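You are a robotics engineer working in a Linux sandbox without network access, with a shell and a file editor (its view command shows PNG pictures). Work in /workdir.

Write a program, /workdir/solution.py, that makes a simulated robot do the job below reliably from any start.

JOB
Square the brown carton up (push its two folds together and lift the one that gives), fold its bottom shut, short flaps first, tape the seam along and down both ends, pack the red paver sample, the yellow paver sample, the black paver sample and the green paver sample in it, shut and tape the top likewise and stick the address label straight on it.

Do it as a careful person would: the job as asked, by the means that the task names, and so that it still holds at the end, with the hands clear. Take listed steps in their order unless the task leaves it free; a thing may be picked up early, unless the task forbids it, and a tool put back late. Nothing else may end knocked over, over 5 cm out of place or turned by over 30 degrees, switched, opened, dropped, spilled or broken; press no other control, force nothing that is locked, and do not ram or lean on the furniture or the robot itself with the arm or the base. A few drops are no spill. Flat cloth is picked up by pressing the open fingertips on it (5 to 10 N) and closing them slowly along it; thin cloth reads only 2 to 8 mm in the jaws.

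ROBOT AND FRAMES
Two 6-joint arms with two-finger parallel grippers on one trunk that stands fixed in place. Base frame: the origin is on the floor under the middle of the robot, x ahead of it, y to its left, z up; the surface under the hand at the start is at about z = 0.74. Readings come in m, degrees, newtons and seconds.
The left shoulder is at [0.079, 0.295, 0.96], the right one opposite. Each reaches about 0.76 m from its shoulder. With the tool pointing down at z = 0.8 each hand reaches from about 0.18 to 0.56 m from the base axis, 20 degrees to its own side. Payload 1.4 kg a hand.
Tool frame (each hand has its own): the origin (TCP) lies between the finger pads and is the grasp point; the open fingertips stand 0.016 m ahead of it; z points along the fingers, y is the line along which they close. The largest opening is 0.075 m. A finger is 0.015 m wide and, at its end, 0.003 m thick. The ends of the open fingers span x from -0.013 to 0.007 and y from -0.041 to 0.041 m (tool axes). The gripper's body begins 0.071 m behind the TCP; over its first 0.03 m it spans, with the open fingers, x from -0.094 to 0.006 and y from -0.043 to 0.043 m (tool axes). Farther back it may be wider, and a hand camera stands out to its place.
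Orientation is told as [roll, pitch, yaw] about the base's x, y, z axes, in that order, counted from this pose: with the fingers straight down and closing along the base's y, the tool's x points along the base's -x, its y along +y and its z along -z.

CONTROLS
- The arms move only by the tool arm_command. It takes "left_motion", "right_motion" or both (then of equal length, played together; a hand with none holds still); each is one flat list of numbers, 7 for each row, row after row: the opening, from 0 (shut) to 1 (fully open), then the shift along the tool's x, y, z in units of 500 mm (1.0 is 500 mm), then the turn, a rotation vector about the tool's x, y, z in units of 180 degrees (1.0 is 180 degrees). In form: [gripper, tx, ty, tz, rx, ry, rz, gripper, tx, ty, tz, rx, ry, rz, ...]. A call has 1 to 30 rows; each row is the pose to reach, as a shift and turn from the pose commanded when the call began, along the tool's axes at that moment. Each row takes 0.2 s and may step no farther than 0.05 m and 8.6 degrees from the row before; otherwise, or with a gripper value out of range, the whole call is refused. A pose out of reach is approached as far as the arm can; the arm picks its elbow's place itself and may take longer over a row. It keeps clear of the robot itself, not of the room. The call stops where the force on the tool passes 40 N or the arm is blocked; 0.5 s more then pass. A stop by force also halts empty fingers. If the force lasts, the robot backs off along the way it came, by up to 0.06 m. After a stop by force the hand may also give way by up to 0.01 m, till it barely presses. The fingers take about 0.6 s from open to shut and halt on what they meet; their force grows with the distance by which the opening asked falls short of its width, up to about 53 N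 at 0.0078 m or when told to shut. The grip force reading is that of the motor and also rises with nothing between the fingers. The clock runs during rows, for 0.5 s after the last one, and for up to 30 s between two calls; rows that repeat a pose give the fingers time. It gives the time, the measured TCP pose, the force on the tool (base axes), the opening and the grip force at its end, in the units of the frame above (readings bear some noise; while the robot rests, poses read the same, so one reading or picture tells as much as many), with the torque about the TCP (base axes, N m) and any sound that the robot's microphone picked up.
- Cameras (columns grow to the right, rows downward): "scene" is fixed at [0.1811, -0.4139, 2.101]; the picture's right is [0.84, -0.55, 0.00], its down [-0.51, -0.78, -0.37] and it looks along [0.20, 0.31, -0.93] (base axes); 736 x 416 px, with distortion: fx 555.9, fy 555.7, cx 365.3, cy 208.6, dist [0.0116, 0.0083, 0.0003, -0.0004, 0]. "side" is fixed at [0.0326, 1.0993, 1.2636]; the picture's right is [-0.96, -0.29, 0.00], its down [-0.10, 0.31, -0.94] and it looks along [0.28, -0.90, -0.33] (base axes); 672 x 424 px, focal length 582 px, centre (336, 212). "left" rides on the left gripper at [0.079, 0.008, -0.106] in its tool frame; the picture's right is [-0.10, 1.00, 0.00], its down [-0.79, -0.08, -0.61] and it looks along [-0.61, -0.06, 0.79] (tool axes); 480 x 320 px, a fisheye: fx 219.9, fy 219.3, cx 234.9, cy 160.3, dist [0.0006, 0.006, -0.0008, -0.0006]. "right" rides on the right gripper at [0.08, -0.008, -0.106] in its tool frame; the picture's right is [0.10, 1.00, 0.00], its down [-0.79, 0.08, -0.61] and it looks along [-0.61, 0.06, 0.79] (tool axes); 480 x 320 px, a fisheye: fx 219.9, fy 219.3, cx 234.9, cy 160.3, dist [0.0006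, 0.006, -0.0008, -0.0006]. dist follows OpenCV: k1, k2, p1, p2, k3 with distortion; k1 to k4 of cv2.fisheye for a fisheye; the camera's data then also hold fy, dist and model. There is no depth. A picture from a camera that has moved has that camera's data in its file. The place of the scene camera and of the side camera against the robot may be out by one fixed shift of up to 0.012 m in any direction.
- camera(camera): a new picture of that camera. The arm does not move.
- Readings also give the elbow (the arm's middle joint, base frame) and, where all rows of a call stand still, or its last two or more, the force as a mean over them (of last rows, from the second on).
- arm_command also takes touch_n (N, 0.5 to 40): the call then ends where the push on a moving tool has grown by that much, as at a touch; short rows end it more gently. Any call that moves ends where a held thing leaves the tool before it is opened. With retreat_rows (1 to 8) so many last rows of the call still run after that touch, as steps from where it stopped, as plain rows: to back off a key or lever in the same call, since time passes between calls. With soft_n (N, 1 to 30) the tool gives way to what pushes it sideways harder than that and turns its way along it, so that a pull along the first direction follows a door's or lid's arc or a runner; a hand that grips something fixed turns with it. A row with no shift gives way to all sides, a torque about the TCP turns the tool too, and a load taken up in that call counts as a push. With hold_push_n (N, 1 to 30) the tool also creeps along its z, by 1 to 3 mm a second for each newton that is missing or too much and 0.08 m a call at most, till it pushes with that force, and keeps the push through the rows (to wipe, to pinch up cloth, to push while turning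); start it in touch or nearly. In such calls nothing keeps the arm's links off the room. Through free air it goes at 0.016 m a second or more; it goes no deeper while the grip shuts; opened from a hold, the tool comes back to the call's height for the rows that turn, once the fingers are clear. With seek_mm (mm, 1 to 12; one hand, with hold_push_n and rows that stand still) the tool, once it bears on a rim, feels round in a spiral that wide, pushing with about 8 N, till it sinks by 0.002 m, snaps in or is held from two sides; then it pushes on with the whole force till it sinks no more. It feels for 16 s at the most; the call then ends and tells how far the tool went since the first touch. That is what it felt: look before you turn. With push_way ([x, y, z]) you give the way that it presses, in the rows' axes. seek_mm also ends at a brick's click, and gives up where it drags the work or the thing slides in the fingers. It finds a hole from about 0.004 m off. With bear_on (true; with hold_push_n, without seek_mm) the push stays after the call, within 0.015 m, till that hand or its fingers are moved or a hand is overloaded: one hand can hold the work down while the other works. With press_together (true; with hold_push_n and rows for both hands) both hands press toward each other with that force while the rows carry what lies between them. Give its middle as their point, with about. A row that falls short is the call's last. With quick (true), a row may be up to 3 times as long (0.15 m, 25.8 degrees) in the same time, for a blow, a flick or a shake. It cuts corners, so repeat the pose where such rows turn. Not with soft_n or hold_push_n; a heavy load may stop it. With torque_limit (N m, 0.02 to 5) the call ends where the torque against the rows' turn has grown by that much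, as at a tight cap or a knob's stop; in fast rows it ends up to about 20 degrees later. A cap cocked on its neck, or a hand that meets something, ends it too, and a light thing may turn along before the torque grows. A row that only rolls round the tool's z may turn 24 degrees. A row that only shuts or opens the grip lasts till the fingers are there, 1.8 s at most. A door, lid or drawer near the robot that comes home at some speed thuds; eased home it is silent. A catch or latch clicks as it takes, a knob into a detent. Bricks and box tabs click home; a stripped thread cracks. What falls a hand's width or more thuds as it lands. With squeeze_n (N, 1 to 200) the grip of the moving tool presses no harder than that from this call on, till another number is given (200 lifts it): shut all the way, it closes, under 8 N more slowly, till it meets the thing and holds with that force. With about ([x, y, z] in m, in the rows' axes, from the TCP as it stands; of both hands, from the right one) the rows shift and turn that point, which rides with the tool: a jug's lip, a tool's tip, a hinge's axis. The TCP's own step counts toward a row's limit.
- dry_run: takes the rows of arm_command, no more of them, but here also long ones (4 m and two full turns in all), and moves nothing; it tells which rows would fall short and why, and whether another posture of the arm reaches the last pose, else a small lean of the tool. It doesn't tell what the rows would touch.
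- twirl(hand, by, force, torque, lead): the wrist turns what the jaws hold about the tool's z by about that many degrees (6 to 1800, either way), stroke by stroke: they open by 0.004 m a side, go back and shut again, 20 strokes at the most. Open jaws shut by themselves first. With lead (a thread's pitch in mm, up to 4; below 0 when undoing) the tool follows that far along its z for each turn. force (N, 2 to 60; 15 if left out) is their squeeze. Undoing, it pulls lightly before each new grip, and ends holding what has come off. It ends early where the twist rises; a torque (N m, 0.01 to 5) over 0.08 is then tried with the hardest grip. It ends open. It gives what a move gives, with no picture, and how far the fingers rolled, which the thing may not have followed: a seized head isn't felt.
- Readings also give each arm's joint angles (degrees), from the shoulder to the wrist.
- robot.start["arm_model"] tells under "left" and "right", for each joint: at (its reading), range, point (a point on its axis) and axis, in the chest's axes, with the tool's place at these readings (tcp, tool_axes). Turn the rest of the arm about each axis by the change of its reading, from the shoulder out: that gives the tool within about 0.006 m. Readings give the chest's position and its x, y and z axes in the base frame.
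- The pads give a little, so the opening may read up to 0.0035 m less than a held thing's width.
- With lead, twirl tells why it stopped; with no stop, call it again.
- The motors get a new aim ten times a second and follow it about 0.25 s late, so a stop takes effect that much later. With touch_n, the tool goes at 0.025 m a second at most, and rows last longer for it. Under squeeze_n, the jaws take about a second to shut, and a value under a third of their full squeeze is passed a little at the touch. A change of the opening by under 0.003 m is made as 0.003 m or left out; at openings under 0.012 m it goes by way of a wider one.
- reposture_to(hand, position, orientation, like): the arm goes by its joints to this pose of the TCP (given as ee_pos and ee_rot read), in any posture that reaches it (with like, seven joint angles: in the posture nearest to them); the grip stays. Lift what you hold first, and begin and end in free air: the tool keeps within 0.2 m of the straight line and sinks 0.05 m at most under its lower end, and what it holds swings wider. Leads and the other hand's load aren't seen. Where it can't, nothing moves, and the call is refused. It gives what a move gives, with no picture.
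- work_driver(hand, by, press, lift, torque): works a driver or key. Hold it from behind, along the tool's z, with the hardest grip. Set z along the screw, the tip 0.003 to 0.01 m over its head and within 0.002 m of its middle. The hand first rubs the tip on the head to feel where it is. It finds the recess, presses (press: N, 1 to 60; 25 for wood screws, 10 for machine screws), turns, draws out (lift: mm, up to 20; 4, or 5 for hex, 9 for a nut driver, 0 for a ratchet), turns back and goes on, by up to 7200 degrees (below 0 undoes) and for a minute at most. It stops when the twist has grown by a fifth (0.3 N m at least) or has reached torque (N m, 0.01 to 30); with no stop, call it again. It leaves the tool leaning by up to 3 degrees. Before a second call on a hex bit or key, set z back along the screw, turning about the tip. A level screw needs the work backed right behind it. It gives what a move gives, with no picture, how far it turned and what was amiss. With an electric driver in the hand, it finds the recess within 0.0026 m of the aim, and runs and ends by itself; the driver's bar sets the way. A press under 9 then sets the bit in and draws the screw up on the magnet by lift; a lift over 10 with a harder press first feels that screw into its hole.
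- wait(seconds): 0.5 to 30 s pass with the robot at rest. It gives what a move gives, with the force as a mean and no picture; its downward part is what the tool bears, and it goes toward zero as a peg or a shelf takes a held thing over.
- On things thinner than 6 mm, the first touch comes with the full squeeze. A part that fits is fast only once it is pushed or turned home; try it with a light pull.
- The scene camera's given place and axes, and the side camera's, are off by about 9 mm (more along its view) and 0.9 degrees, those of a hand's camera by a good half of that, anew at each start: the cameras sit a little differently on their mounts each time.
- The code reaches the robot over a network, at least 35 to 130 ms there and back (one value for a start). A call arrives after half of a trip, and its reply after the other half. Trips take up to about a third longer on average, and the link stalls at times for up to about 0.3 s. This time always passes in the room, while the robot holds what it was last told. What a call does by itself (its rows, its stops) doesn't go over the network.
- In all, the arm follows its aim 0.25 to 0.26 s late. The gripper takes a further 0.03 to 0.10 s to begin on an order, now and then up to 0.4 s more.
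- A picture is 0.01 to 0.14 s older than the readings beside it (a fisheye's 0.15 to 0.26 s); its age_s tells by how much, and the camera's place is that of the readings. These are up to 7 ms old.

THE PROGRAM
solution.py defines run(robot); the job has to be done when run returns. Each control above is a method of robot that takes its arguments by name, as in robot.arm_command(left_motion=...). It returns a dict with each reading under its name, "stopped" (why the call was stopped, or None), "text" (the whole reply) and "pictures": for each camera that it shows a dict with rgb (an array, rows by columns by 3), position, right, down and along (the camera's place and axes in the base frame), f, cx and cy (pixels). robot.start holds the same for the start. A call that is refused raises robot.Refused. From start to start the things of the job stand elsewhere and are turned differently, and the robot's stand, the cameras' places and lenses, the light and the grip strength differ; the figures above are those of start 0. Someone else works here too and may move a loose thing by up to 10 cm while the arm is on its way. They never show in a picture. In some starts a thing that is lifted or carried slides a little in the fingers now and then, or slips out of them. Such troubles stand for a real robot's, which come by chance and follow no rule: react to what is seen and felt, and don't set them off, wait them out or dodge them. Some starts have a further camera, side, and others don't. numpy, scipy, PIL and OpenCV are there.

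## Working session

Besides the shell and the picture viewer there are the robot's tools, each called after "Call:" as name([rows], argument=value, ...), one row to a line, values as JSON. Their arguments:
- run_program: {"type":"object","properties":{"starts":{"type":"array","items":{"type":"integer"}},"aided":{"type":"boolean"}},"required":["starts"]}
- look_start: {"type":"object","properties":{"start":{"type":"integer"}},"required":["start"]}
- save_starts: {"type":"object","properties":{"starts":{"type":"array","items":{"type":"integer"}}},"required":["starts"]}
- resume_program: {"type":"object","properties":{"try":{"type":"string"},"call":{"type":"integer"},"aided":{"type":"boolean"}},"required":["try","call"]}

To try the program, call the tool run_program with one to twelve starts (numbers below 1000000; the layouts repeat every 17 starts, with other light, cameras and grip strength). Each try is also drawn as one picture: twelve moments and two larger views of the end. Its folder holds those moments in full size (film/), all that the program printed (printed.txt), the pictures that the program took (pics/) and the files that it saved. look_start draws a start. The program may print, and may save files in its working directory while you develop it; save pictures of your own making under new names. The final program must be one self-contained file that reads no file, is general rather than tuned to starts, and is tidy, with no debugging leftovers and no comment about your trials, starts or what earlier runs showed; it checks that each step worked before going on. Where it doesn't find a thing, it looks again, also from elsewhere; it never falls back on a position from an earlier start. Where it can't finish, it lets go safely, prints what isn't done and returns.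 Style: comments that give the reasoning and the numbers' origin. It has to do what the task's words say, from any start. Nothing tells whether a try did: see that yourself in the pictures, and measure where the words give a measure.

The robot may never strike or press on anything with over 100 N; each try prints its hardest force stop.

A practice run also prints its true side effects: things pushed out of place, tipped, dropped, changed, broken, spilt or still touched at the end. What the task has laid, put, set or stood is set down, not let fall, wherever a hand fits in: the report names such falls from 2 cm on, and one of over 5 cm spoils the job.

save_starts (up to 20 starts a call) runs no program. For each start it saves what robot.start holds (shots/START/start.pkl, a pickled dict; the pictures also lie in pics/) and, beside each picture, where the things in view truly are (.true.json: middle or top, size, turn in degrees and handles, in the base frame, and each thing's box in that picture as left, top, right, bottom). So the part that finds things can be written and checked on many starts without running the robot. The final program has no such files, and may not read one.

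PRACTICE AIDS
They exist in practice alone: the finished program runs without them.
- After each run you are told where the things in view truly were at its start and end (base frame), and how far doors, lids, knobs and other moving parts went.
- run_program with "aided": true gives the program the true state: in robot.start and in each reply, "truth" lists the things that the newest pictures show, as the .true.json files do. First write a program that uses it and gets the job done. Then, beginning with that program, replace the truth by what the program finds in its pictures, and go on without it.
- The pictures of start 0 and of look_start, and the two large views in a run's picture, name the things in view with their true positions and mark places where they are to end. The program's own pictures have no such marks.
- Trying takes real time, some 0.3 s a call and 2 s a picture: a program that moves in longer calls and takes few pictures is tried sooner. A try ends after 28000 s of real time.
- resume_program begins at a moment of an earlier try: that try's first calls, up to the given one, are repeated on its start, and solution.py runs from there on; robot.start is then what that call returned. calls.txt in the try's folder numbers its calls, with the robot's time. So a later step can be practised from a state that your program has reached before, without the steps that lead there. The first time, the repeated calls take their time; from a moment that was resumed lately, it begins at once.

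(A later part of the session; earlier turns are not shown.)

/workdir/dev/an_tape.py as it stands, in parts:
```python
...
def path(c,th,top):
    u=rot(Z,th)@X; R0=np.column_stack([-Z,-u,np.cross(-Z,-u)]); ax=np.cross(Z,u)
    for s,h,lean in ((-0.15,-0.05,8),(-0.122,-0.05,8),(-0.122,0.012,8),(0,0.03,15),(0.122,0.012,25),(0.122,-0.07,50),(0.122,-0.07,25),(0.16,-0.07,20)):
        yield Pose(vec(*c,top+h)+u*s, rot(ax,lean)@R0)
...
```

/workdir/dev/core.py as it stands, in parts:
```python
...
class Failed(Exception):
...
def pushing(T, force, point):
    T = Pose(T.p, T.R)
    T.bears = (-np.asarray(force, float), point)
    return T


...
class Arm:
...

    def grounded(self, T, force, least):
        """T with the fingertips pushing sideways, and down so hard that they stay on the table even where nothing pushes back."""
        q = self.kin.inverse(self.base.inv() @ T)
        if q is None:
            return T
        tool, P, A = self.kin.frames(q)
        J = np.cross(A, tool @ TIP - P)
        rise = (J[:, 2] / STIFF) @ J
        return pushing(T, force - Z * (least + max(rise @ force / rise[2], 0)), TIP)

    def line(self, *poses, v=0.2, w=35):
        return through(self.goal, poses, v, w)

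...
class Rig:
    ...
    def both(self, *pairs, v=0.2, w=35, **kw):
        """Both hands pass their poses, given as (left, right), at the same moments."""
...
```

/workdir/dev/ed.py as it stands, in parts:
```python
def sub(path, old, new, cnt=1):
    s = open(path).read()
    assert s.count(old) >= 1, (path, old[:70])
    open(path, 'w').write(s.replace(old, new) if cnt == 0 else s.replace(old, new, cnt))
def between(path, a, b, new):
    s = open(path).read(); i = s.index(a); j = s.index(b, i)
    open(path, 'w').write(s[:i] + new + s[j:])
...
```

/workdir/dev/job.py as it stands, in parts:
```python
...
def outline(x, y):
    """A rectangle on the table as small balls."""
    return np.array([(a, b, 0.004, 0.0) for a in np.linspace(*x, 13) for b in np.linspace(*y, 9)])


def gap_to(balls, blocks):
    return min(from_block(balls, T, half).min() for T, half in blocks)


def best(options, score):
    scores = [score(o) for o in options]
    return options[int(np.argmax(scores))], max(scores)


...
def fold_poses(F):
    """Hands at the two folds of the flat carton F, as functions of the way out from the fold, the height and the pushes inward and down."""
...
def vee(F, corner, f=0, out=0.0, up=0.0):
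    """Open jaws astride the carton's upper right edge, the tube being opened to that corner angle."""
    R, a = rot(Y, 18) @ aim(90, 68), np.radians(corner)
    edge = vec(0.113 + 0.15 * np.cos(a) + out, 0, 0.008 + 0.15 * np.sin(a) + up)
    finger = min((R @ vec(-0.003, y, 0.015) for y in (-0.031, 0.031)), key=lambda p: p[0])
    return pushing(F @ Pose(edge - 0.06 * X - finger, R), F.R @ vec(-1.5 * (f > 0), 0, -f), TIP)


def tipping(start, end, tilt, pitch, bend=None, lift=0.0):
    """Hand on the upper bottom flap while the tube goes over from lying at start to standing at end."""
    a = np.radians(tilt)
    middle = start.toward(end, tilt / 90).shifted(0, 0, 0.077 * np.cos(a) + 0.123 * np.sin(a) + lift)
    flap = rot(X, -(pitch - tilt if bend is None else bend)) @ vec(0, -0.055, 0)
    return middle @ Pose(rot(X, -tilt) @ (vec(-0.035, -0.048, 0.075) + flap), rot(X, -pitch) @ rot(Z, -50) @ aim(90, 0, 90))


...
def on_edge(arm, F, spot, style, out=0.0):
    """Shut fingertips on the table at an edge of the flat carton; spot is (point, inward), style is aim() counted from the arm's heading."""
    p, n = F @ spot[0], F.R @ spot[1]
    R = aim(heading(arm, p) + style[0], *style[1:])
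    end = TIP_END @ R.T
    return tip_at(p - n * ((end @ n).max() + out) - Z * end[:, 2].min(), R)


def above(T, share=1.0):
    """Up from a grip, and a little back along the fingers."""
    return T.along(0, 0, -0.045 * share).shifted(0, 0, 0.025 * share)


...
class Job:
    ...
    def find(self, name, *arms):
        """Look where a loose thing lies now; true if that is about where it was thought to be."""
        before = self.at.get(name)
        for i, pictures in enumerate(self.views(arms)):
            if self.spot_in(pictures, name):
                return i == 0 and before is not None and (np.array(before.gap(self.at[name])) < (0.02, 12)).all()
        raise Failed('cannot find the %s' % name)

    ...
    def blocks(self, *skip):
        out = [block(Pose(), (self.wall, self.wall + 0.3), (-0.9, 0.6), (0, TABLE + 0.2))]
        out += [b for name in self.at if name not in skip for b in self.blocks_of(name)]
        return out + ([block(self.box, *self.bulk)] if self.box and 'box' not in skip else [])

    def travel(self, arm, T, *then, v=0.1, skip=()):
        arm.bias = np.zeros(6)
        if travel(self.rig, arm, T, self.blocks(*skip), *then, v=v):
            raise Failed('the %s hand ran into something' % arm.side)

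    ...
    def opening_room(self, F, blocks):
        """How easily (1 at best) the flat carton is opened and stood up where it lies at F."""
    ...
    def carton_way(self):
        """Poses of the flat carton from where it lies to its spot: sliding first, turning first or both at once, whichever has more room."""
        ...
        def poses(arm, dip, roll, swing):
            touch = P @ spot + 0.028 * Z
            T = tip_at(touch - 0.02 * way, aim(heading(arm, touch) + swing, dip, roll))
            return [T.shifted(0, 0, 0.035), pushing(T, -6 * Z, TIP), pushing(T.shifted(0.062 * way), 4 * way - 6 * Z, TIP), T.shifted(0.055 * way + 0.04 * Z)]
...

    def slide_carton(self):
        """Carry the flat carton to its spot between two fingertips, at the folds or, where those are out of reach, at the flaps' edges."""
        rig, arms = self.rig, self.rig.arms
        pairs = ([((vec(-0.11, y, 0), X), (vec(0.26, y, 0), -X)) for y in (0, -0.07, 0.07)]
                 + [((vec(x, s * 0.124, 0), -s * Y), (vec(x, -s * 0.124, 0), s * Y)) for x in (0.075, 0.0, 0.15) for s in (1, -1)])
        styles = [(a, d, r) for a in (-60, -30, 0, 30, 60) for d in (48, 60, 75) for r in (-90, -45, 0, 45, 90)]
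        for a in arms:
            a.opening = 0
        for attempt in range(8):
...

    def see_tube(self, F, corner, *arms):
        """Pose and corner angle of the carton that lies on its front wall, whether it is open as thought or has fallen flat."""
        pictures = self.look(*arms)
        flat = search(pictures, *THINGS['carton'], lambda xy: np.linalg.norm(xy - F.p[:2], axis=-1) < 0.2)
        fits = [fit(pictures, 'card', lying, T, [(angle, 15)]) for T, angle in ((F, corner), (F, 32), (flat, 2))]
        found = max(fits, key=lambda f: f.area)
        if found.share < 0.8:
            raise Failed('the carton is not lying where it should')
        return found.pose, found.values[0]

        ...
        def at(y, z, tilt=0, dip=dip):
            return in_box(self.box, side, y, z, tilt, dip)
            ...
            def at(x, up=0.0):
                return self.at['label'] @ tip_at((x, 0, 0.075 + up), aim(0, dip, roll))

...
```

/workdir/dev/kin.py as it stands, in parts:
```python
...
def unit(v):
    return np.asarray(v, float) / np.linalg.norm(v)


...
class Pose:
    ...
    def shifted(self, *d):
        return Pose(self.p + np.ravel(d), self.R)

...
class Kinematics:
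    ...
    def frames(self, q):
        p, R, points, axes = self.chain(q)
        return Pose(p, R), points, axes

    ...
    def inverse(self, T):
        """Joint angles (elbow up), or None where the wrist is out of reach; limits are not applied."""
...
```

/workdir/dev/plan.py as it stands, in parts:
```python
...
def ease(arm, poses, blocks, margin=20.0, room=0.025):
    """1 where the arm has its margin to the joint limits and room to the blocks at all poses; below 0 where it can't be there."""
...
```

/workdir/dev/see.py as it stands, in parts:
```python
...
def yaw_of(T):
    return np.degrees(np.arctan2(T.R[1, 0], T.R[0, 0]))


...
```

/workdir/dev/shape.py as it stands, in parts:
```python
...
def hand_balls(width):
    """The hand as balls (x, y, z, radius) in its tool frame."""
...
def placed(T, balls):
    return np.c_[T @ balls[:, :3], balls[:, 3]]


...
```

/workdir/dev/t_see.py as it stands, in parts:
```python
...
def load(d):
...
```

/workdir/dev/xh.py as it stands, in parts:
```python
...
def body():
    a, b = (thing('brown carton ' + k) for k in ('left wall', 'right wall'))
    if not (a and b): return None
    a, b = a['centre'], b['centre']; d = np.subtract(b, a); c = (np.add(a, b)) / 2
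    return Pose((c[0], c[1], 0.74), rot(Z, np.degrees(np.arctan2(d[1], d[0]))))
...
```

```bash
cd /workdir; cat > dev/d_room.py <<'EOF'
import sys, pickle, glob; sys.path.insert(0, '/workdir/dev')
from job import *
np.set_printoptions(precision=2, suppress=True, linewidth=200)
f = lambda T: '(%.3f %.3f %.0f)' % (*T.p[:2], yaw_of(T))
def parts(j, F):
    L, R = j.rig.arms; blocks = j.blocks('carton'); L.opening = R.opening = 0
    leaning = outline((-0.19, 0.26), (-0.124, 0.124)) + (0, 0, 0.07, 0)
    left, right = fold_poses(F)
    lifting = [tipping(F, j.spot, *pose) for pose in ((0, 30, 0), (0, 30), (45, 66))]
    return np.array([gap_to(placed(F, leaning), blocks) / 0.02, ((F @ (0.26 * X))[0] - j.edge) / 0.08, ((F @ (-0.11 * X))[0] - j.edge) / 0.05]), np.array([ease(L, [T], blocks) for T in [left(0.025), left(0)] + lifting]), np.array([ease(R, [T], blocks) for T in [right(0), vee(F, 40), vee(F, 148)]])
for d in sorted(glob.glob('/workdir/runs/073_*')):
    try: j0 = pickle.load(open(d + '/ck_02.pkl', 'rb'))[1]; j = pickle.load(open(d + '/ck_crash.pkl', 'rb'))[1]
    except Exception as e: continue
    print(d[-2:], 'edge %.2f wall %.2f' % (j.edge, j.wall), 'spot', f(j.spot))
    for n, F in (('start', j0.at['carton']), ('goal', j.flat_spot), ('end', j.at.get('carton'))):
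        if F: print('   ', n, f(F), *parts(j0, F))
EOF
python dev/d_room.py
```

```text
51 edge 0.27 wall 0.75 spot (0.405 -0.120 -52)
    start (0.521 -0.103 -108) [-0.15  2.09  5.67] [-9. -9.  1.  1.  1.] [1. 1. 1.]
    goal (0.450 -0.170 -80) [0.95 2.79 3.18] [0.99 1.   1.   1.   1.  ] [1. 1. 1.]
    end (0.450 -0.170 -80) [0.95 2.79 3.18] [0.99 1.   1.   1.   1.  ] [1. 1. 1.]
52 edge 0.27 wall 0.76 spot (0.405 -0.120 -52)
    start (0.458 -0.173 -90) [-0.05  2.4   3.79] [-0.26 -0.27  1.    1.    1.  ] [1. 1. 1.]
    goal (0.450 -0.170 -70) [0.95 3.39 2.89] [1.   1.   0.98 1.   1.  ] [1. 1. 1.]
    end (0.450 -0.170 -70) [0.95 3.39 2.89] [1.   1.   0.98 1.   1.  ] [1. 1. 1.]
53 edge 0.26 wall 0.72 spot (0.405 -0.120 -52)
    start (0.393 -0.167 -66) [2.83 2.92 1.68] [1.   1.   0.13 1.   1.  ] [1. 1. 1.]
    goal (0.450 -0.170 -80) [1.95 2.89 3.34] [1. 1. 1. 1. 1.] [1. 1. 1.]
    end (0.450 -0.170 -80) [1.95 2.89 3.34] [1. 1. 1. 1. 1.] [1. 1. 1.]
54 edge 0.17 wall 0.65 spot (0.405 -0.120 -52)
    start (0.381 -0.107 -6) [-0.25  5.85  2.  ] [-2.03 -1.81 -9.   -9.    1.  ] [-9. -9.  1.]
    goal (0.450 -0.190 -80) [1.54 4.04 5.18] [1. 1. 1. 1. 1.] [1. 1. 1.]
    end (0.413 -0.201 -57) [-0.5   4.77  3.64] [1.   1.   0.77 1.   1.  ] [1. 1. 1.]
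57 edge 0.32 wall 0.78 spot (0.435 -0.110 -52)
    start (0.503 -0.158 -110) [3.32 1.12 4.33] [-9. -9.  1.  1.  1.] [1. 1. 1.]
    goal (0.470 -0.150 -80) [2.25 2.39 2.54] [1. 1. 1. 1. 1.] [1. 1. 1.]
    end (0.470 -0.150 -80) [2.25 2.39 2.54] [1. 1. 1. 1. 1.] [1. 1. 1.]
58 edge 0.23 wall 0.69 spot (0.405 -0.120 -52)
    start (0.349 -0.106 -78) [2.09 2.19 1.96] [ 0.45  0.57 -0.72  0.38  1.  ] [1. 1. 1.]
    goal (0.450 -0.130 -80) [2.16 3.34 4.06] [0.91 1.   1.   1.   1.  ] [1. 1. 1.]
    end (0.450 -0.130 -80) [2.16 3.34 4.06] [0.91 1.   1.   1.   1.  ] [1. 1. 1.]
60 edge 0.22 wall 0.70 spot (0.405 -0.120 -52)
    start (0.408 -0.028 -90) [-0.05  2.4   3.83] [-0.26 -0.24  0.63  0.82  1.  ] [1. 1. 1.]
    goal (0.450 -0.090 -70) [1.34 4.04 3.93] [0.66 1.   0.98 1.   1.  ] [1. 1. 1.]
    end (0.450 -0.090 -70) [1.34 4.04 3.93] [0.66 1.   0.98 1.   1.  ] [1. 1. 1.]
62 edge 0.27 wall 0.70 spot (0.405 -0.120 -52)
    start (0.489 -0.103 -66) [-0.22  4.04  3.43] [0.45 0.63 1.   1.   1.  ] [1.   0.85 1.  ]
    goal (0.470 -0.130 -80) [1.23 3.04 3.58] [0.69 1.   1.   1.   1.  ] [1. 1. 1.]
    end (0.470 -0.130 -80) [1.23 3.04 3.58] [0.69 1.   1.   1.   1.  ] [1. 1. 1.]
64 edge 0.22 wall 0.70 spot (0.405 -0.120 -52)
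    start (0.398 -0.087 -107) [0.55 1.31 4.2 ] [-0.16  0.21  0.9   1.    1.  ] [0.45 1.   1.  ]
    goal (0.450 -0.090 -70) [1.36 3.99 3.85] [0.69 1.   0.98 1.   1.  ] [1. 1. 1.]
66 edge 0.22 wall 0.68 spot (0.405 -0.120 -52)
    start (0.389 -0.219 -10) [0.91 5.36 1.28] [-1.79 -1.62 -9.   -9.    0.83] [-9. -9.  1.]
    goal (0.430 -0.210 -60) [0.83 4.3  3.18] [1.   1.   0.81 1.   1.  ] [1. 1. 1.]
    end (0.430 -0.210 -60) [0.83 4.3  3.18] [1.   1.   0.81 1.   1.  ] [1. 1. 1.]
67 edge 0.21 wall 0.70 spot (0.405 -0.120 -52)
    start (0.482 -0.194 -121) [-0.05  1.77  6.6 ] [-9. -9.  1.  1.  1.] [1. 1. 1.]
    goal (0.430 -0.210 -70) [0.88 3.89 3.69] [1.   1.   0.81 1.   1.  ] [1. 1. 1.]
    end (0.430 -0.210 -70) [0.88 3.89 3.69] [1.   1.   0.81 1.   1.  ] [1. 1. 1.]
```

```bash
cd /workdir; cat dev/ed.py; cat > dev/e1.py <<'EOF'
from ed import *
between(C, "    def grounded(self", "    def line(self", '''    def climb(self, T):
        """How far the soft joints lift the fingertip (m) for each newton that acts on it along x, y and z."""
        tool, P, A = self.kin.frames(self.kin.inverse(self.base.inv() @ T))
        J = np.cross(A, tool @ TIP - P)
        return (J[:, 2] / STIFF) @ J

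''')
between(J, "    def slide_carton(self):", "    def see_tube(self", '''    def edge_grips(self, way):
        """For each hand a spot on the flat carton's edge and a style of the hand; and how many poses of the way they can follow."""
        arms, blocks = self.rig.arms, self.blocks('carton')
        pairs = ([((vec(-0.11, y, 0), X), (vec(0.26, y, 0), -X)) for y in (0, -0.07, 0.07)]
                 + [((vec(x, s * 0.124, 0), -s * Y), (vec(x, -s * 0.124, 0), s * Y)) for x in (0.075, 0.0, 0.15) for s in (1, -1)])
        styles = [(a, d, r) for d in (34, 42, 50, 60) for a in (0, -20, 20, -40, 40, -60, 60) for r in (-90, 90, -45, 45)]

        def stride(arm, spot, style):
            """How many poses of the way the hand can follow, plus how easily."""
            worst = 1
            for i, F in enumerate(way):
                T, inward = on_edge(arm, F, spot, style), F.R @ spot[1]
                now = min(worst, 1 + 4 * T.R[:, 0] @ inward, (T.p[0] - self.edge) / 0.02)      # the tip's back corner is too slick to hold
                if now > 0.5:
                    now = min(now, ease(arm, [T, T.shifted(-0.018 * inward), T.shifted(0.055 * Z - 0.018 * inward)], blocks, 14, 0.012))
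                if now > 0.5:       # a finger that is stiff against the table digs in when it leads, and rides up when it trails
                    climb = arm.climb(T)
                    now = min(now, 1.3 - max(abs(climb @ inward), climb @ course(way, i, spot[0])) / climb[2], climb[2] / 0.004)
                if now <= 0.5:
                    return i + 0.9 * worst * (i > 0)
                worst = now
            return len(way) + 0.9 * worst
        reach = -1
        for pair in pairs:
            option = [(spot, *best(styles, lambda s: stride(a, spot, s))) for a, spot in zip(arms, pair)]
            if min(o[2] for o in option) > reach + 0.1:
                plan, reach = option, min(o[2] for o in option)
            if reach > len(way) + 0.7:
                break
        return [o[:2] for o in plan], int(reach)

    def slide_carton(self):
        """Carry the flat carton to its spot between two fingertips, at the folds or, where those are out of reach, at the flaps' edges."""
        rig, arms = self.rig, self.rig.arms
        for a in arms:
            a.opening = 0
        for attempt in range(9):
            self.find('carton')
            way, room = self.carton_way(), self.opening_room(self.at['carton'], self.blocks('carton'))
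            d, turn = self.at['carton'].gap(self.flat_spot)
            if d < 0.012 and turn < 4 or d < 0.06 and turn < 15 and room > 0.7 - 0.07 * attempt:
                return
            plan, reach = self.edge_grips(way)
            if reach < 2:
                raise Failed('the hands cannot reach two edges of the flat carton')
            way = way[:reach]

            def hands(i, out=0.0, up=0.0, squeeze=0.0, down=0.0, drag=0.0):
                return [pushing(on_edge(a, way[i], spot, style, out).shifted(0, 0, up), squeeze * way[i].R @ spot[1] - down * Z + drag * course(way, i, spot[0]), TIP)
                        for a, (spot, style) in zip(arms, plan)]
            for a, T in zip(arms, hands(0, 0.018, 0.05)):
                self.travel(a, T)
            if not self.find('carton', *arms) or self.at['carton'].gap(way[0])[0] > 0.008:
                continue
            carry = [hands(i, squeeze=4, down=2, drag=2) for i in range(reach)]
            if not rig.both(hands(0, 0.018, 0.006), hands(0, 0.016, 0, 1, 2), hands(0, squeeze=4, down=2), *carry, v=0.06, w=15):
                rig.both(hands(reach - 1, down=2), hands(reach - 1, 0.014, 0.004), v=0.06)
            rig.both([a.goal.shifted(0, 0, 0.05) for a in arms], v=0.1)
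            self.at['carton'] = way[-1]
        raise Failed('cannot slide the flat carton into reach')

''')
sub(J, '''def above(T, share''', '''def course(way, i, point):
    """The direction in which a point moves at the i-th of a list of poses."""
    i = max(i, 1)
    return unit(way[i] @ point - way[i - 1] @ point + 1e-6)


def above(T, share''')
EOF
cd dev && python e1.py && cat > d_slide.py <<'EOF'
import sys, pickle, glob, time; sys.path.insert(0, '/workdir/dev')
from job import *
np.set_printoptions(precision=2, suppress=True, linewidth=200)
f = lambda T: '(%.3f %.3f %.0f)' % (*T.p[:2], yaw_of(T))
for d in sorted(glob.glob('/workdir/runs/073_*')):
    try: j = pickle.load(open(d + '/ck_02.pkl', 'rb'))[1]
    except Exception as e: continue
    for a in j.rig.arms: a.opening = 0
    print(d[-2:], f(j.at['carton']), '->', f(j.flat_spot))
    for _ in range(5):
        t = time.time(); way = j.carton_way(); plan, n = j.edge_grips(way)
        txt = []
        for a, (spot, style) in zip(j.rig.arms, plan):
            if n < 2: break
            c = [a.climb(on_edge(a, F, spot, style)) for F in way[:n]]
            txt += [spot[0][:2], style, 'czz %.1f kmove %.2f ksq %.2f' % (1000 * min(x[2] for x in c), max(x @ course(way, i, spot[0]) / x[2] for i, x in enumerate(c)), max((x @ F.R @ spot[1] / x[2] for x, F in zip(c, way)), key=abs))]
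        print('    ', n, len(way), *txt, 'cpu %.0f' % (time.time() - t))
        if n == len(way) or n < 2: break
        j.at['carton'] = way[n - 1]
EOF
python d_slide.py
```

```text
def sub(path, old, new, cnt=1):
    s = open(path).read()
    assert s.count(old) >= 1, (path, old[:70])
    open(path, 'w').write(s.replace(old, new) if cnt == 0 else s.replace(old, new, cnt))
def between(path, a, b, new):
    s = open(path).read(); i = s.index(a); j = s.index(b, i)
    open(path, 'w').write(s[:i] + new + s[j:])
J, SEE, C, FL, PL, SH = ('/workdir/dev/%s.py' % n for n in ('job', 'see', 'core', 'flaps', 'plan', 'shape'))
51 (0.521 -0.103 -108) -> (0.450 -0.170 -80)
     7 7 [-0.11  0.07] (60, 34, -45) czz 6.5 kmove -0.43 ksq 0.43 [0.26 0.07] (60, 60, 90) czz 3.6 kmove 0.46 ksq 0.38 cpu 1
52 (0.458 -0.173 -90) -> (0.450 -0.170 -70)
     5 5 [-0.11  0.  ] (-20, 34, -90) czz 6.8 kmove -0.31 ksq 0.60 [0.26 0.  ] (-60, 34, -45) czz 3.9 kmove 0.37 ksq -0.44 cpu 2
53 (0.393 -0.167 -66) -> (0.450 -0.170 -80)
     5 5 [ 0.07 -0.12] (-20, 34, 45) czz 10.3 kmove -0.07 ksq 0.17 [0.07 0.12] (-60, 34, -90) czz 5.3 kmove 0.38 ksq -0.36 cpu 1
54 (0.381 -0.107 -6) -> (0.450 -0.190 -80)
     16 22 [0.07 0.12] (20, 34, -90) czz 8.5 kmove 0.54 ksq 0.42 [ 0.07 -0.12] (20, 42, 45) czz 3.0 kmove 0.11 ksq 0.68 cpu 5
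     8 8 [ 0.   -0.12] (-40, 34, 45) czz 8.2 kmove 0.29 ksq -0.25 [0.   0.12] (-60, 34, -90) czz 4.8 kmove 0.42 ksq -0.38 cpu 2
57 (0.503 -0.158 -110) -> (0.470 -0.150 -80)
     7 7 [-0.11  0.  ] (20, 34, -90) czz 8.5 kmove -0.47 ksq 0.54 [0.26 0.  ] (-60, 34, -45) czz 3.4 kmove 0.53 ksq -0.40 cpu 2
58 (0.349 -0.106 -78) -> (0.450 -0.130 -80)
     7 7 [ 0.07 -0.12] (-60, 34, 45) czz 6.5 kmove 0.31 ksq 0.09 [0.07 0.12] (60, 34, 45) czz 4.6 kmove 0.32 ksq -0.48 cpu 1
60 (0.408 -0.028 -90) -> (0.450 -0.090 -70)
     7 7 [-0.11  0.07] (60, 34, -45) czz 5.3 kmove 0.31 ksq 0.52 [0.26 0.07] (-60, 34, -45) czz 4.0 kmove 0.57 ksq -0.31 cpu 2
62 (0.489 -0.103 -66) -> (0.470 -0.130 -80)
     5 5 [ 0.07 -0.12] (-20, 34, 45) czz 9.7 kmove -0.29 ksq 0.22 [0.07 0.12] (-40, 34, -90) czz 6.8 kmove -0.24 ksq -0.50 cpu 1
64 (0.398 -0.087 -107) -> (0.450 -0.090 -70)
     9 9 [-0.11  0.07] (60, 34, -45) czz 5.4 kmove -0.35 ksq 0.52 [0.26 0.07] (-60, 42, -45) czz 2.7 kmove 0.57 ksq -0.35 cpu 2
66 (0.389 -0.219 -10) -> (0.430 -0.210 -60)
     13 13 [-0.11 -0.07] (-60, 34, 45) czz 5.8 kmove 0.45 ksq 0.71 [ 0.26 -0.07] (-40, 34, -90) czz 5.0 kmove -0.07 ksq -0.52 cpu 4
67 (0.482 -0.194 -121) -> (0.430 -0.210 -70)
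     11 11 [ 0.07 -0.12] (-40, 34, 45) czz 8.0 kmove 0.59 ksq 0.60 [0.07 0.12] (60, 34, 90) czz 5.4 kmove 0.36 ksq -0.39 cpu 2
```

```bash
cd /workdir/dev; cat > e1.py <<'EOF'
from ed import *
sub(J, "for d in (34, 42, 50, 60) for a", "for d in (36, 43, 50, 60) for a")
sub(J, """                if now > 0.5:
                    now = min(now, ease(""", """                body = placed(T, hand_balls(0))
                now = min(now, ((body[:, 2] - body[:, 3])[body[:, 3] >= 0.01].min() - TABLE - 0.008) / 0.012)
                if now > 0.5:
                    now = min(now, ease(""")
EOF
python e1.py; python d_slide.py; grep -h checkpoint ../runs/073_start{60,54,51,53}/log.txt | grep " 02"
```

```text
51 (0.521 -0.103 -108) -> (0.450 -0.170 -80)
     7 7 [ 0.07 -0.12] (-20, 36, 90) czz 8.8 kmove 0.49 ksq 0.55 [0.07 0.12] (40, 36, 90) czz 6.0 kmove -0.51 ksq -0.55 cpu 2
52 (0.458 -0.173 -90) -> (0.450 -0.170 -70)
     5 5 [-0.11  0.  ] (-20, 36, -90) czz 6.7 kmove -0.31 ksq 0.62 [0.26 0.  ] (-60, 43, -45) czz 3.6 kmove 0.46 ksq -0.51 cpu 2
53 (0.393 -0.167 -66) -> (0.450 -0.170 -80)
     5 5 [ 0.07 -0.12] (-20, 43, 45) czz 9.2 kmove -0.08 ksq 0.18 [0.07 0.12] (-60, 36, -90) czz 5.3 kmove 0.40 ksq -0.38 cpu 1
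54 (0.381 -0.107 -6) -> (0.450 -0.190 -80)
     16 22 [0.07 0.12] (20, 36, -90) czz 8.3 kmove 0.55 ksq 0.44 [ 0.07 -0.12] (20, 43, 45) czz 2.9 kmove 0.11 ksq 0.70 cpu 4
     8 8 [ 0.   -0.12] (-40, 43, 45) czz 7.6 kmove 0.32 ksq -0.28 [0.   0.12] (-60, 36, -90) czz 4.8 kmove 0.44 ksq -0.40 cpu 1
57 (0.503 -0.158 -110) -> (0.470 -0.150 -80)
     7 7 [-0.11  0.07] (20, 36, -90) czz 9.1 kmove -0.58 ksq 0.49 [0.26 0.07] (-60, 43, -45) czz 3.9 kmove 0.49 ksq -0.37 cpu 1
58 (0.349 -0.106 -78) -> (0.450 -0.130 -80)
     7 7 [ 0.07 -0.12] (-60, 43, 45) czz 6.1 kmove 0.34 ksq 0.10 [0.07 0.12] (40, 36, 90) czz 5.0 kmove 0.44 ksq -0.57 cpu 2
60 (0.408 -0.028 -90) -> (0.450 -0.090 -70)
     7 7 [-0.11  0.07] (60, 43, -45) czz 4.9 kmove 0.37 ksq 0.60 [0.26 0.07] (40, 43, 90) czz 4.2 kmove 0.64 ksq 0.16 cpu 2
62 (0.489 -0.103 -66) -> (0.470 -0.130 -80)
     5 5 [ 0.07 -0.12] (0, 43, 45) czz 8.6 kmove -0.33 ksq 0.25 [0.07 0.12] (-40, 36, -90) czz 6.7 kmove -0.25 ksq -0.52 cpu 1
64 (0.398 -0.087 -107) -> (0.450 -0.090 -70)
     9 9 [-0.11  0.07] (60, 43, -45) czz 5.0 kmove -0.40 ksq 0.61 [0.26 0.07] (-60, 43, -45) czz 2.7 kmove 0.59 ksq -0.36 cpu 2
66 (0.389 -0.219 -10) -> (0.430 -0.210 -60)
     12 13 [-0.11 -0.07] (-60, 43, 45) czz 5.6 kmove 0.51 ksq 0.78 [ 0.26 -0.07] (-40, 36, -90) czz 5.2 kmove -0.06 ksq -0.55 cpu 3
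     3 3 [ 0.07 -0.12] (-20, 36, 90) czz 12.5 kmove 0.21 ksq -0.11 [0.07 0.12] (60, 36, 90) czz 5.6 kmove 0.35 ksq -0.42 cpu 1
67 (0.482 -0.194 -121) -> (0.430 -0.210 -70)
     11 11 [-0.11  0.  ] (60, 43, -45) czz 5.7 kmove -0.30 ksq 0.72 [0.26 0.  ] (-60, 43, -45) czz 2.4 kmove 0.74 ksq -0.54 cpu 2
[54|99] checkpoint 02 call 54 real 258
[76|133] checkpoint 02 call 76 real 351
[75|132] checkpoint 02 call 75 real 331
[98|167] checkpoint 02 call 98 real 421
```

```bash
cd /workdir; python dev/show.py 073_start56 "" 30; python dev/show.py 073_start64 "STEP 2" 140; ls runs/073_start56/*.png | tail -30 | tr '\n' ' '
```

```text
/workdir/runs/073_start56
[0|0] === STEP 0 look the table over
[32|46] SEE label True (0.478 0.235 -11) err[3, 3]), 0, 'tilt', 0) share 0.97
[32|46] SEE carton True (0.499 -0.101 -78) err[4, 1]), 0, 'tilt', 0) share 1.00
[32|46] SEE gun False False False share 0.65
[33|46] SEE gun False False False share 0.14
[34|65] find:142 l e[-1 -2 -2] F[-1 0 -1] w75.0
[36|65] SEE gun False False False share 0.14
[37|67] find:142 l e[-1 0 1] F[-2 -5 -5] w75.0
[38|69] find:142 r e[-1 2 -1] F[2 -1 1] w75.0
[40|69] SEE gun False False False share 0.47
[41|72] find:142 r e[-3 -2 0] F[0 -1 -1] w75.0
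[42|75] find:142 l e[-5 -2 0] F[-2 -1 -2] w75.0
[44|75] SEE gun False False False share 0.00
[45|79] find:142 l e[0 4 2] F[0 0 0] w75.0
[46|82] find:142 r e[-3 3 -2] F[0 0 0] w75.0
[48|82] SEE gun False False False share 0.46
[49|85] find:142 r e[-1 -2 0] F[0 0 -2] w75.0
[50|90] find:142 l e[-4 0 -2] F[1 -1 0] w75.0
[52|90] SEE gun False False False share 0.00
[53|94] find:142 l e[-2 3 -1] F[0 -2 -2] w75.0
[54|98] find:142 r e[-3 0 -3] F[1 -1 0] w75.0
[56|98] SEE gun False False False share 0.54
[57|103] find:142 r e[-2 -1 0] F[-2 1 -1] w75.0 |  
[61|103] end real 284
/workdir/runs/073_start64
[94|161] === STEP 2 square the carton up
[95|161] SEE carton True (0.399 -0.087 -107) err[-1, -3]), -1, 'tilt', 0) share 1.00
[96|166] slide_carton:464 l e[-3 -1 4] F[-2 0 0]
[97|171] slide_carton:464 r e[-3 2 0] F[0 0 0]
[100|171] SEE carton True (0.399 -0.086 -107) err[-1, -2]), -1, 'tilt', 0) share 0.99
[102|180] slide_carton:467 l e[16 10 -2] F[1 6 4] r e[-41 -1 -3] F[-8 -4 5]
[103|182] slide_carton:468 l e[1 0 -6] F[3 -1 -2] r e[-1 0 5] F[-5 1 0]
[104|183] slide_carton:469 l e[1 1 -3] F[3 0 -1] r e[-4 1 -8] F[6 -1 -1]
[105|183] SEE carton True (0.451 -0.083 -77) err[-1, -3]), 1, 'tilt', 0) share 1.00
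[106|185] slide_carton:464 l e[3 -1 5] F[-2 0 1]
[107|187] slide_carton:464 r e[-6 1 -11] F[0 0 -3]
[110|187] SEE carton True (0.452 -0.082 -78) err[0, -2]), 0, 'tilt', 0) share 0.99
[111|191] slide_carton:467 l e[11 11 -2] F[1 6 6] r e[-24 4 -2] F[-4 -3 6]
[112|193] slide_carton:468 l e[1 1 -6] F[2 0 -2] r e[-3 1 2] F[-2 0 2]
[113|195] slide_carton:469 l e[-1 2 -5] F[2 0 -1] r e[-2 2 -3] F[1 0 -1]
[114|195] SEE carton True (0.452 -0.080 -74) err[-1, -3]), 1, 'tilt', 0) share 1.00
[115|196] slide_carton:464 l e[0 0 -2] F[1 0 0]
[116|198] slide_carton:464 r e[-5 1 -11] F[4 -1 -3]
[119|198] SEE carton True (0.453 -0.080 -75) err[0, -3]), 0, 'tilt', 0) share 1.00
[120|201] slide_carton:467 l e[5 11 -3] F[-1 6 8] r e[-16 7 -2] F[-6 -3 7]
[121|203] slide_carton:468 l e[1 0 -6] F[2 0 -2] r e[-2 2 3] F[-3 0 2]
[122|205] slide_carton:469 l e[-1 0 -5] F[2 -1 -2] r e[0 2 -3] F[1 0 -1]
[123|205] SEE carton True (0.451 -0.079 -74) err[-1, -3]), 0, 'tilt', 0) share 1.00
[124|206] pop:489 l e[1 1 -4] F[2 0 -1]
[125|209] pop:490 r e[-1 0 4] F[-6 1 1]
[128|209] SEE carton True (0.452 -0.079 -74) err[0, -3]), 0, 'tilt', 0) share 0.99
[129|213] pop:500 l e[-2 15 -2] F[-3 9 16] r e[0 -4 0] F[-2 -4 4]
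[130|216] pop:502 l e[-1 9 0] F[-8 22 17] r e[-17 22 -8] F[10 -20 0]
[132|223] pop:503 l e[-1 12 -1] F[-2 7 9] r e[7 3 13] F[0 0 2]
[133|226] pop:504 l e[-1 12 -1] F[-2 6 8] r e[-1 0 2] F[-4 1 0]
[134|228] pop:505 l e[-1 12 -1] F[-2 6 8] r e[-1 1 -7] F[0 0 -1]
[136|228] FIT see_tube:477 guess (.452 -.079 -74) got (.450 -.065 -74) [27.] share .99 true (.469 -.128 -74) ([.45, -.062, .742], -74.0, 0)
[136|228] FIT see_tube:477 guess (.452 -.079 -74) got (.450 -.065 -74) [27.] share .99 true (.469 -.128 -74) ([.45, -.062, .742], -74.0, 0)
[136|228] FIT see_tube:477 guess (.456 -.060 -70) got (.449 -.064 -74) [27.] share .99 true (.469 -.128 -74) ([.45, -.062, .742], -74.0, 0)
[137|230] bend_over:517 l e[-11 2 -1] F[-5 -1 8] r e[1 1 1] F[-1 -4 0] w60.5
[138|235] bend_over:519 l e[-11 2 -1] F[-7 0 8] r e[2 2 0] F[1 -2 8] w61.0
[139|238] bend_over:520 l e[1 0 -1] F[-1 -3 -1] r e[0 2 -2] F[1 -1 8] w60.8
[140|241] bend_over:521 r e[2 16 27] F[4 -3 11] w60.5
[141|246] bend_over:522 r e[-1 -3 -8] F[0 3 -1] w60.5
[142|250] bend_over:524 r e[-3 -2 -3] F[-2 0 -2] w60.5
[144|250] FIT see_tube:477 guess (.449 -.064 -74) got (.453 -.029 -71) [83.] share 1.00 true None ([.451, -.025, .742], -71.0, 0)
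[144|250] FIT see_tube:477 guess (.449 -.064 -74) got (.453 -.029 -72) [83.] share 1.00 true None ([.451, -.025, .742], -71.0, 0)
[144|250] FIT see_tube:477 guess (.428 -.044 20) got (.438 -.049 15) [76.] share .95 true None ([.451, -.025, .742], -71.0, 0) |  lw82
[146|252] checkpoint 03 call 146 real 688
[146|252] === STEP 3 stand it bottom up
[147|260] stand_up:552 l e[1 -1 0] F[-1 -1 0] w60.5
[148|261] stand_up:554 l e[0 -2 -9] F[1 -2 -4] w22.4
[149|262] stand_up:556 l e[7 -1 7] F[3 0 0] w2.7
[150|266] stand_up:564 l e[1 2 1] F[0 1 1] w2.7
[151|268] stand_up:565 l e[1 2 1] F[0 1 -1] w29.7
[152|269] stand_up:566 l e[3 0 5] F[-1 -1 -1] w29.7 | .414 -.117 -52 z864 lw70 Kbf-5
[154|270] checkpoint 04 call 154 real 737
[154|270] === STEP 4 fold the bottom shut short
[155|272] SR:606 l e[-3 -1 2] F[-7 1 -4] w52.7
[157|272] FIT see_box:153 guess (.409 -.126 -52) got (.415 -.117 -53) [-4. 72.] share .97 true (.414 -.117 -52) ([.342, -.142, .864], -52.0,
[158|274] pinch_flap:590 l e[0 -1 3] F[1 0 0] w52.7
[159|276] pinch_flap:591 l e[0 -1 3] F[0 -1 1] w2.7
[160|281] SR:611 r e[-1 0 -4] F[2 1 -1]
[161|282] SR:612 r e[0 -4 -4] F[2 2 1]
[162|284] SR:612 r e[0 2 -3] F[0 1 0]
[163|287] SR:614 r e[4 -4 -4] F[3 -2 1]
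[164|289] SR:616 r e[6 -3 1] F[1 -1 4]
[165|290] SR:618 r e[-3 -3 1] F[-5 -5 -3]
[166|293] SR:624 r e[-1 0 -6] F[-1 -1 -1] w71.6
[167|295] SR:626 r e[4 -3 -7] F[-2 -2 3] w71.6
[168|296] SR:633 r e[6 -2 -13] F[1 3 3] w46.7
[169|298] SR:634 l e[0 0 3] F[0 1 0] w22.4 r e[6 -2 -13] F[1 3 2] w46.7
[170|300] SR:635 l e[1 0 0] F[-1 0 0] w22.4 r e[6 -2 -13] F[1 4 3] w46.7
[171|303] SL:641 l e[0 0 -3] F[3 0 0] r e[6 -3 -13] F[2 4 3] w46.7
[172|303] FIT see_box:153 guess (.404 -.096 -53) got (.405 -.101 -55) [-7. 9.] share .98 true (.405 -.097 -54) ([.342, -.141, .864], -53.0,
[173|305] SL:644 l e[-1 -1 -3] F[-1 -1 -2] r e[6 -3 -13] F[1 3 2] w46.7
[174|307] SL:645 l e[-3 1 -3] F[-3 -1 -2] r e[6 -3 -13] F[1 4 3] w46.7
[175|308] SL:645 l e[-1 -2 -2] F[-1 0 0] r e[7 -3 -13] F[1 4 3] w46.7
[176|310] SL:648 l e[-2 1 -1] F[-5 -1 -2] r e[4 -2 -13] F[3 4 2] w47.0
[177|312] SL:648 l e[-1 1 -2] F[-5 0 2] r e[3 -3 -13] F[7 5 2] w44.8
[178|313] SL:648 l e[-2 1 -3] F[-6 1 2] r e[3 -4 -13] F[3 1 1] w45.6
[179|315] SL:648 l e[0 0 -1] F[-4 1 1] r e[3 -3 -13] F[3 3 2] w45.6
[180|316] SL:648 l e[3 1 3] F[-1 0 3] r e[5 -4 -13] F[-1 -2 1] w45.6
[181|318] SL:648 l e[-5 0 -10] F[1 0 4] r e[6 -4 -14] F[-1 0 1] w45.4
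[182|320] SL:652 l e[0 -1 -6] F[-1 0 -2] r e[6 -4 -14] F[-1 -1 2] w45.4 | .401 -.100 -52 z864 lw87 rbf119 lbf58 Kbf-7
[184|322] checkpoint 05 call 184 real 908
[184|322] === STEP 5 fold the bottom shut long
[185|325] G:664 l e[1 1 -3] F[1 1 0] w34.0 r e[6 -4 -13] F[-1 -2 1] w45.4
[187|325] FIT see_box:153 guess (.405 -.101 -55) got (.401 -.104 -51) [-8. 9.] share .99 true (.401 -.100 -52) ([.339, -.145, .864], -52.0,
[188|328] G:666 l e[-2 0 0] F[-1 0 0] w34.0 r e[6 -5 -13] F[-1 -1 2] w45.4
[189|329] G:667 l e[-1 1 0] F[-1 0 -1] w13.0 r e[6 -5 -13] F[-1 -1 1] w45.4
[190|331] G:668 l e[-1 0 3] F[-4 0 8] w13.0 r e[6 -5 -13] F[0 -1 2] w45.1
[191|336] G:671 l e[-1 3 -1] F[-4 -1 9] w12.7 r e[6 -5 -14] F[-1 -1 1] w45.1
[192|338] G:679 l e[-1 4 -1] F[-4 -1 10] w12.7 r e[1 2 -1] F[2 2 2] w64.3
[193|341] G:681 l e[-1 0 3] F[-2 -1 12] w11.9 r e[0 1 -1] F[-1 0 1]
[194|342] G:682 l e[0 0 3] F[-3 0 12] w11.9 r e[-1 -1 -2] F[-2 0 0]
[195|344] G:682 l e[0 0 3] F[-3 -1 11] w11.9 r e[1 1 -1] F[0 0 -1]
[196|347] G:683 l e[4 5 5] F[-1 -1 13] w11.3 r e[4 10 9] F[-2 -2 9]
[197|350] G:687 l e[-2 1 -1] F[-1 -1 -1] w28.4 r e[-4 2 3] F[-2 0 9]
[198|352] G:688 r e[7 11 4] F[0 1 10]
[199|355] G:695 l e[-1 0 0] F[-5 -2 -2] w52.4 r e[7 11 4] F[0 1 11]
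[201|355] FIT see_box:153 guess (.401 -.104 -51) got (.406 -.085 -55) [-8. 9.] share .99 true (.407 -.081 -55) ([.343, -.123, .864], -55.0,
[202|357] G:697 l e[-1 0 2] F[-3 -1 0] w52.4 r e[6 11 4] F[-1 -1 11]
[203|358] G:698 l e[-1 0 2] F[-3 -1 0] w2.7 r e[6 11 4] F[0 0 11]
[204|364] G:701 l e[-1 -1 0] F[-2 0 4] w2.7 r e[6 11 4] F[0 1 11]
[205|366] G:704 l e[0 1 2] F[-2 0 0] w2.7 r e[6 11 4] F[0 1 10]
[206|367] G:705 l e[0 0 2] F[-1 0 0] w22.7 r e[6 11 4] F[0 2 10]
[207|368] G:706 l e[2 0 0] F[-1 0 0] w22.7 r e[6 11 4] F[1 1 11]
[208|371] G:711 l e[0 0 -1] F[2 0 2] w44.6 r e[6 11 4] F[0 1 10]
[209|374] G:712 l e[-8 2 -3] F[-3 0 13] w44.6 r e[6 11 4] F[1 0 10]
[210|376] G:713 l e[-10 1 -5] F[-2 0 18] w44.6 r e[1 -1 -2] F[1 1 0] | .404 -.084 -55 z864 lw87 rbf90 lbf90 fbf90 Kbf90
[212|377] checkpoint 06 call 212 real 1079
[212|377] === STEP 6 tape the bottom
[213|384] take:254 l e[-10 1 -5] F[-1 0 19] w44.6 r e[-2 0 3] F[-4 1 0] w52.1
[215|384] SEE gun True (0.479 -0.426 48) err[54, 29]), -6, 'tilt', 0) share 0.71
[216|386] take:254 l e[-10 1 -5] F[-2 1 18] w44.6 r e[-2 4 -6] F[2 -1 -1] w52.1
[218|386] SEE gun False (0.479 -0.426 48) err[54, 29]), -6, 'tilt', 0) share 0.55
[219|392] find:142 l e[2 -2 -2] F[0 -1 -1] w44.6
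[221|392] SEE gun False (0.479 -0.426 48) err[54, 29]), -6, 'tilt', 0) share 0.00
[222|394] find:142 l e[-1 2 -1] F[0 0 0] w44.6
[223|399] find:142 r e[-3 -1 -1] F[-2 0 -1] w52.1
[225|399] SEE gun True (0.427 -0.465 52) err[2, -9]), -2, 'tilt', 0) share 0.90
[226|403] take:254 r e[0 1 0] F[-5 2 -1] w52.1
[228|403] SEE gun True (0.479 -0.428 48) err[55, 28]), -6, 'tilt', 0) share 0.72
[229|405] take:254 r e[-2 3 -5] F[2 1 -2] w52.1
[231|405] SEE gun False (0.479 -0.428 48) err[55, 28]), -6, 'tilt', 0) share 0.56
[232|408] find:142 l e[1 -2 -1] F[1 1 0] w44.6
[234|408] SEE gun False (0.479 -0.428 48) err[55, 28]), -6, 'tilt', 0) share 0.00
[235|410] find:142 l e[-1 0 0] F[0 -2 -1] w44.6
[236|414] find:142 r e[-3 -3 -1] F[0 -1 0] w52.1
[238|414] SEE gun True (0.427 -0.464 52) err[2, -9]), -2, 'tilt', 0) share 0.91
[239|419] take:254 r e[3 -1 0] F[-1 -1 1] w52.1
[241|419] SEE gun True (0.480 -0.427 48) err[56, 29]), -6, 'tilt', 0) share 0.72 |  
[245|419] end real 1198
runs/073_start56/p013__right.png runs/073_start56/p015__left.png runs/073_start56/p016__right.png runs/073_start56/p018__left.png runs/073_start56/p019__right.png runs/073_start56/p021__left.png runs/073_start56/p022__right.png runs/073_start56/p024__left.png runs/073_start56/p025__right.png runs/073_start56/p027__left.png runs/073_start56/p028__right.png runs/073_start56/p030__left.png runs/073_start56/p031__right.png runs/073_start56/p033__scene.png runs/073_start56/p035__scene.png runs/073_start56/p036__left.png runs/073_start56/p039__scene.png runs/073_start56/p040__right.png runs/073_start56/p043__scene.png runs/073_start56/p044__left.png runs/073_start56/p047__scene.png runs/073_start56/p048__right.png runs/073_start56/p051__scene.png runs/073_start56/p052__left.png runs/073_start56/p055__scene.png runs/073_start56/p056__right.png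 runs/073_start56/p058_fail_scene.png runs/073_start56/p059_fail_side.png runs/073_start56/p060_fail_left.png runs/073_start56/p061_fail_right.png 
```

```bash
cd /workdir; python dev/mont.py v/a.png 3 1 runs/073_start56/p055__scene.png runs/073_start56/p056__right.png runs/073_start56/p040__right.png runs/073_start64/p214__scene.png runs/073_start64/p215__right.png runs/073_start64/p218__right.png; cat dev/mont.py; cat dev/t_see.py; cat dev/cam.py | head -60
```

```text
#!/usr/bin/env python3
"""mont.py out cols scale files... (file may be name:x0,y0,x1,y1)"""
import sys, cv2, numpy as np, os
out, cols, sc = sys.argv[1], int(sys.argv[2]), float(sys.argv[3])
ims = []
import glob
for f in [g + ':' + a.partition(':')[2] for a in sys.argv[4:] for g in sorted(glob.glob(a.partition(':')[0]))]:
    n, _, c = f.partition(':')
    a = cv2.imread(n)
    if c:
        x0, y0, x1, y1 = map(int, c.split(',')); a = a[y0:y1, x0:x1]
    a = cv2.resize(a, None, fx=sc, fy=sc, interpolation=cv2.INTER_CUBIC if sc > 1 else cv2.INTER_AREA)
    cv2.putText(a, os.path.basename(n)[:-4], (3, 13), cv2.FONT_HERSHEY_SIMPLEX, 0.45, (0, 255, 255), 1, cv2.LINE_AA)
    ims.append(a)
H = max(i.shape[0] for i in ims); W = max(i.shape[1] for i in ims)
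rows = -(-len(ims) // cols)
m = np.zeros((H * rows, W * cols, 3), np.uint8)
for j, i in enumerate(ims):
    m[(j // cols) * H:(j // cols) * H + i.shape[0], (j % cols) * W:(j % cols) * W + i.shape[1]] = i
cv2.imwrite(out, m)
import sys,glob,pickle,time; sys.path.insert(0,'/workdir/dev')
from see import *
np.set_printoptions(precision=1,suppress=True,linewidth=200)
def load(d):
    sc,shots,tr=pickle.load(open(d+'/survey.pkl','rb')); rig=pickle.load(open(d+'/ck_cal.pkl','rb'))[1]
    def balls(qs):
        return np.concatenate([np.c_[C[0],r] for C,r in (body_balls(a,q+a.bend(q)-a.offset) for a,q in zip(rig.arms,qs))])
    prepare(sc,table_green([sc]),balls([PARK,PARK]))
    for s in shots:
        g=table_green(s)
        for i,p in enumerate(s): prepare(p,g,balls([shots[0][i].q,shots[1][i].q]))
    T={}
    for t in sum(tr,[]):
        if 'yaw' in t and 'centre' in t: T[t['name'],tuple(np.round(t['centre'],2))]=t
    return sc,shots,list(T.values()),rig
if __name__=='__main__':
  for d in sorted(glob.glob('/workdir/runs/061_*')):
    t0=time.time(); sc,shots,tr,rig=load(d); allp=[sc]+shots[0]+shots[1]; out=[d[-2:],'edge %.3f'%table_edge([sc])]
    def rep(name,T,q,off=(0,0,0),dy=0,per=360):
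        t=min((t for t in tr if t['name']==name),key=lambda t:np.linalg.norm(t['centre']-T.p))
        e=((T@vec(*off)-t['centre'])*1000)[:2]; out.append('%s(%.0f %.0f %.1f q%.2f)'%(name[:1],*e,wrap(yaw_of(T)-dy-t['yaw'],per),q))
    G=search([sc],'card',FLAT,range(-150,30,5)); T,_,q=fit([sc],'card',lambda:FLAT,G); rep('brown carton',T,q)
    G=search([sc],'white',LABEL,range(-60,61,8)); T,_,q=fit([sc],'white',lambda:LABEL,G); rep('address label',T,q,dy=90)
    fb=[(T@Pose((0.026,0,0.04)),vec(0.07,0.075,0.04))]
    for c in ('red','yellow','black','green'):
        G=search([sc],c,PAVER,range(0,180,12),fb if c=='black' else ()); T,_,q=fit([sc],c,lambda:PAVER,G); rep('paver sample',T,q,dy=90,per=180)
    ps=[sc]+shots[1]
    G=search(ps,'gun',GUN,range(-60,90,6)); T,_,q=fit([sc,shots[1][0]],'gun',lambda:GUN,G); rep('red tape gun',T,q,off=(-0.1415,0.051,0))
    print(*out,'%.1fs'%(time.time()-t0))
import cv2
from kin import *

TABLE = 0.74


class Picture:
    """A picture with its lens and its pose (x right, y down, z along the view)."""

    def __init__(self, d):
        self.rgb = np.asarray(d['rgb'])
        self.f = vec(d['f'], d.get('fy', d['f']))
        self.c = vec(d['cx'], d['cy'])
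        self.fisheye = d.get('model') == 'fisheye'
        self.dist = np.asarray(d.get('dist', np.zeros(5)), float)
        axes = Rot.from_matrix(np.column_stack([d['right'], d['down'], d['along']])).as_matrix()
        self.pose = Pose(d['position'], axes)
        self.size = self.rgb.shape[1::-1]

    def lens(self, P):
        """Pixels of points given in the camera's own frame."""
        x, y, z = P[..., 0], P[..., 1], P[..., 2]
        k = self.dist
        if self.fisheye:
            r = np.hypot(x, y) + 1e-12
            a = np.arctan2(r, z)
            a2 = a * a
            s = a * (1 + a2 * (k[0] + a2 * (k[1] + a2 * (k[2] + a2 * k[3])))) / r
            u, v = x * s, y * s
        else:
            z = np.maximum(z, 1e-3)
            x, y = x / z, y / z
            r2 = np.minimum(x * x + y * y, 1.5)
            s = 1 + r2 * (k[0] + r2 * (k[1] + r2 * k[4]))
            u = x * s + 2 * k[2] * x * y + k[3] * (r2 + 2 * x * x)
            v = y * s + k[2] * (r2 + 2 * y * y) + 2 * k[3] * x * y
        return np.stack([u, v], -1) * self.f + self.c

    def project(self, P, pose=None):
        pose = pose or self.pose
        return self.lens((np.asarray(P, float) - pose.p) @ pose.R)

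    def local_rays(self, uv):
        uv = np.asarray(uv, float)
        want = (uv - self.c) / self.f
        n = want.copy()
        for _ in range(5):
            if self.fisheye:
                a = np.linalg.norm(n, axis=-1, keepdims=True) + 1e-12
                d = np.concatenate([n * np.sin(a) / a, np.cos(a)], -1)
            else:
                d = np.concatenate([n, np.ones_like(n[..., :1])], -1)
            n = n + want - (self.lens(d) - self.c) / self.f
        return d / np.linalg.norm(d, axis=-1, keepdims=True)

    def on_level(self, uv, z, pose=None):
        pose = pose or self.pose
        d = self.local_rays(uv) @ pose.R.T
        return pose.p + d * ((z - pose.p[2]) / d[..., 2])[..., None]
```

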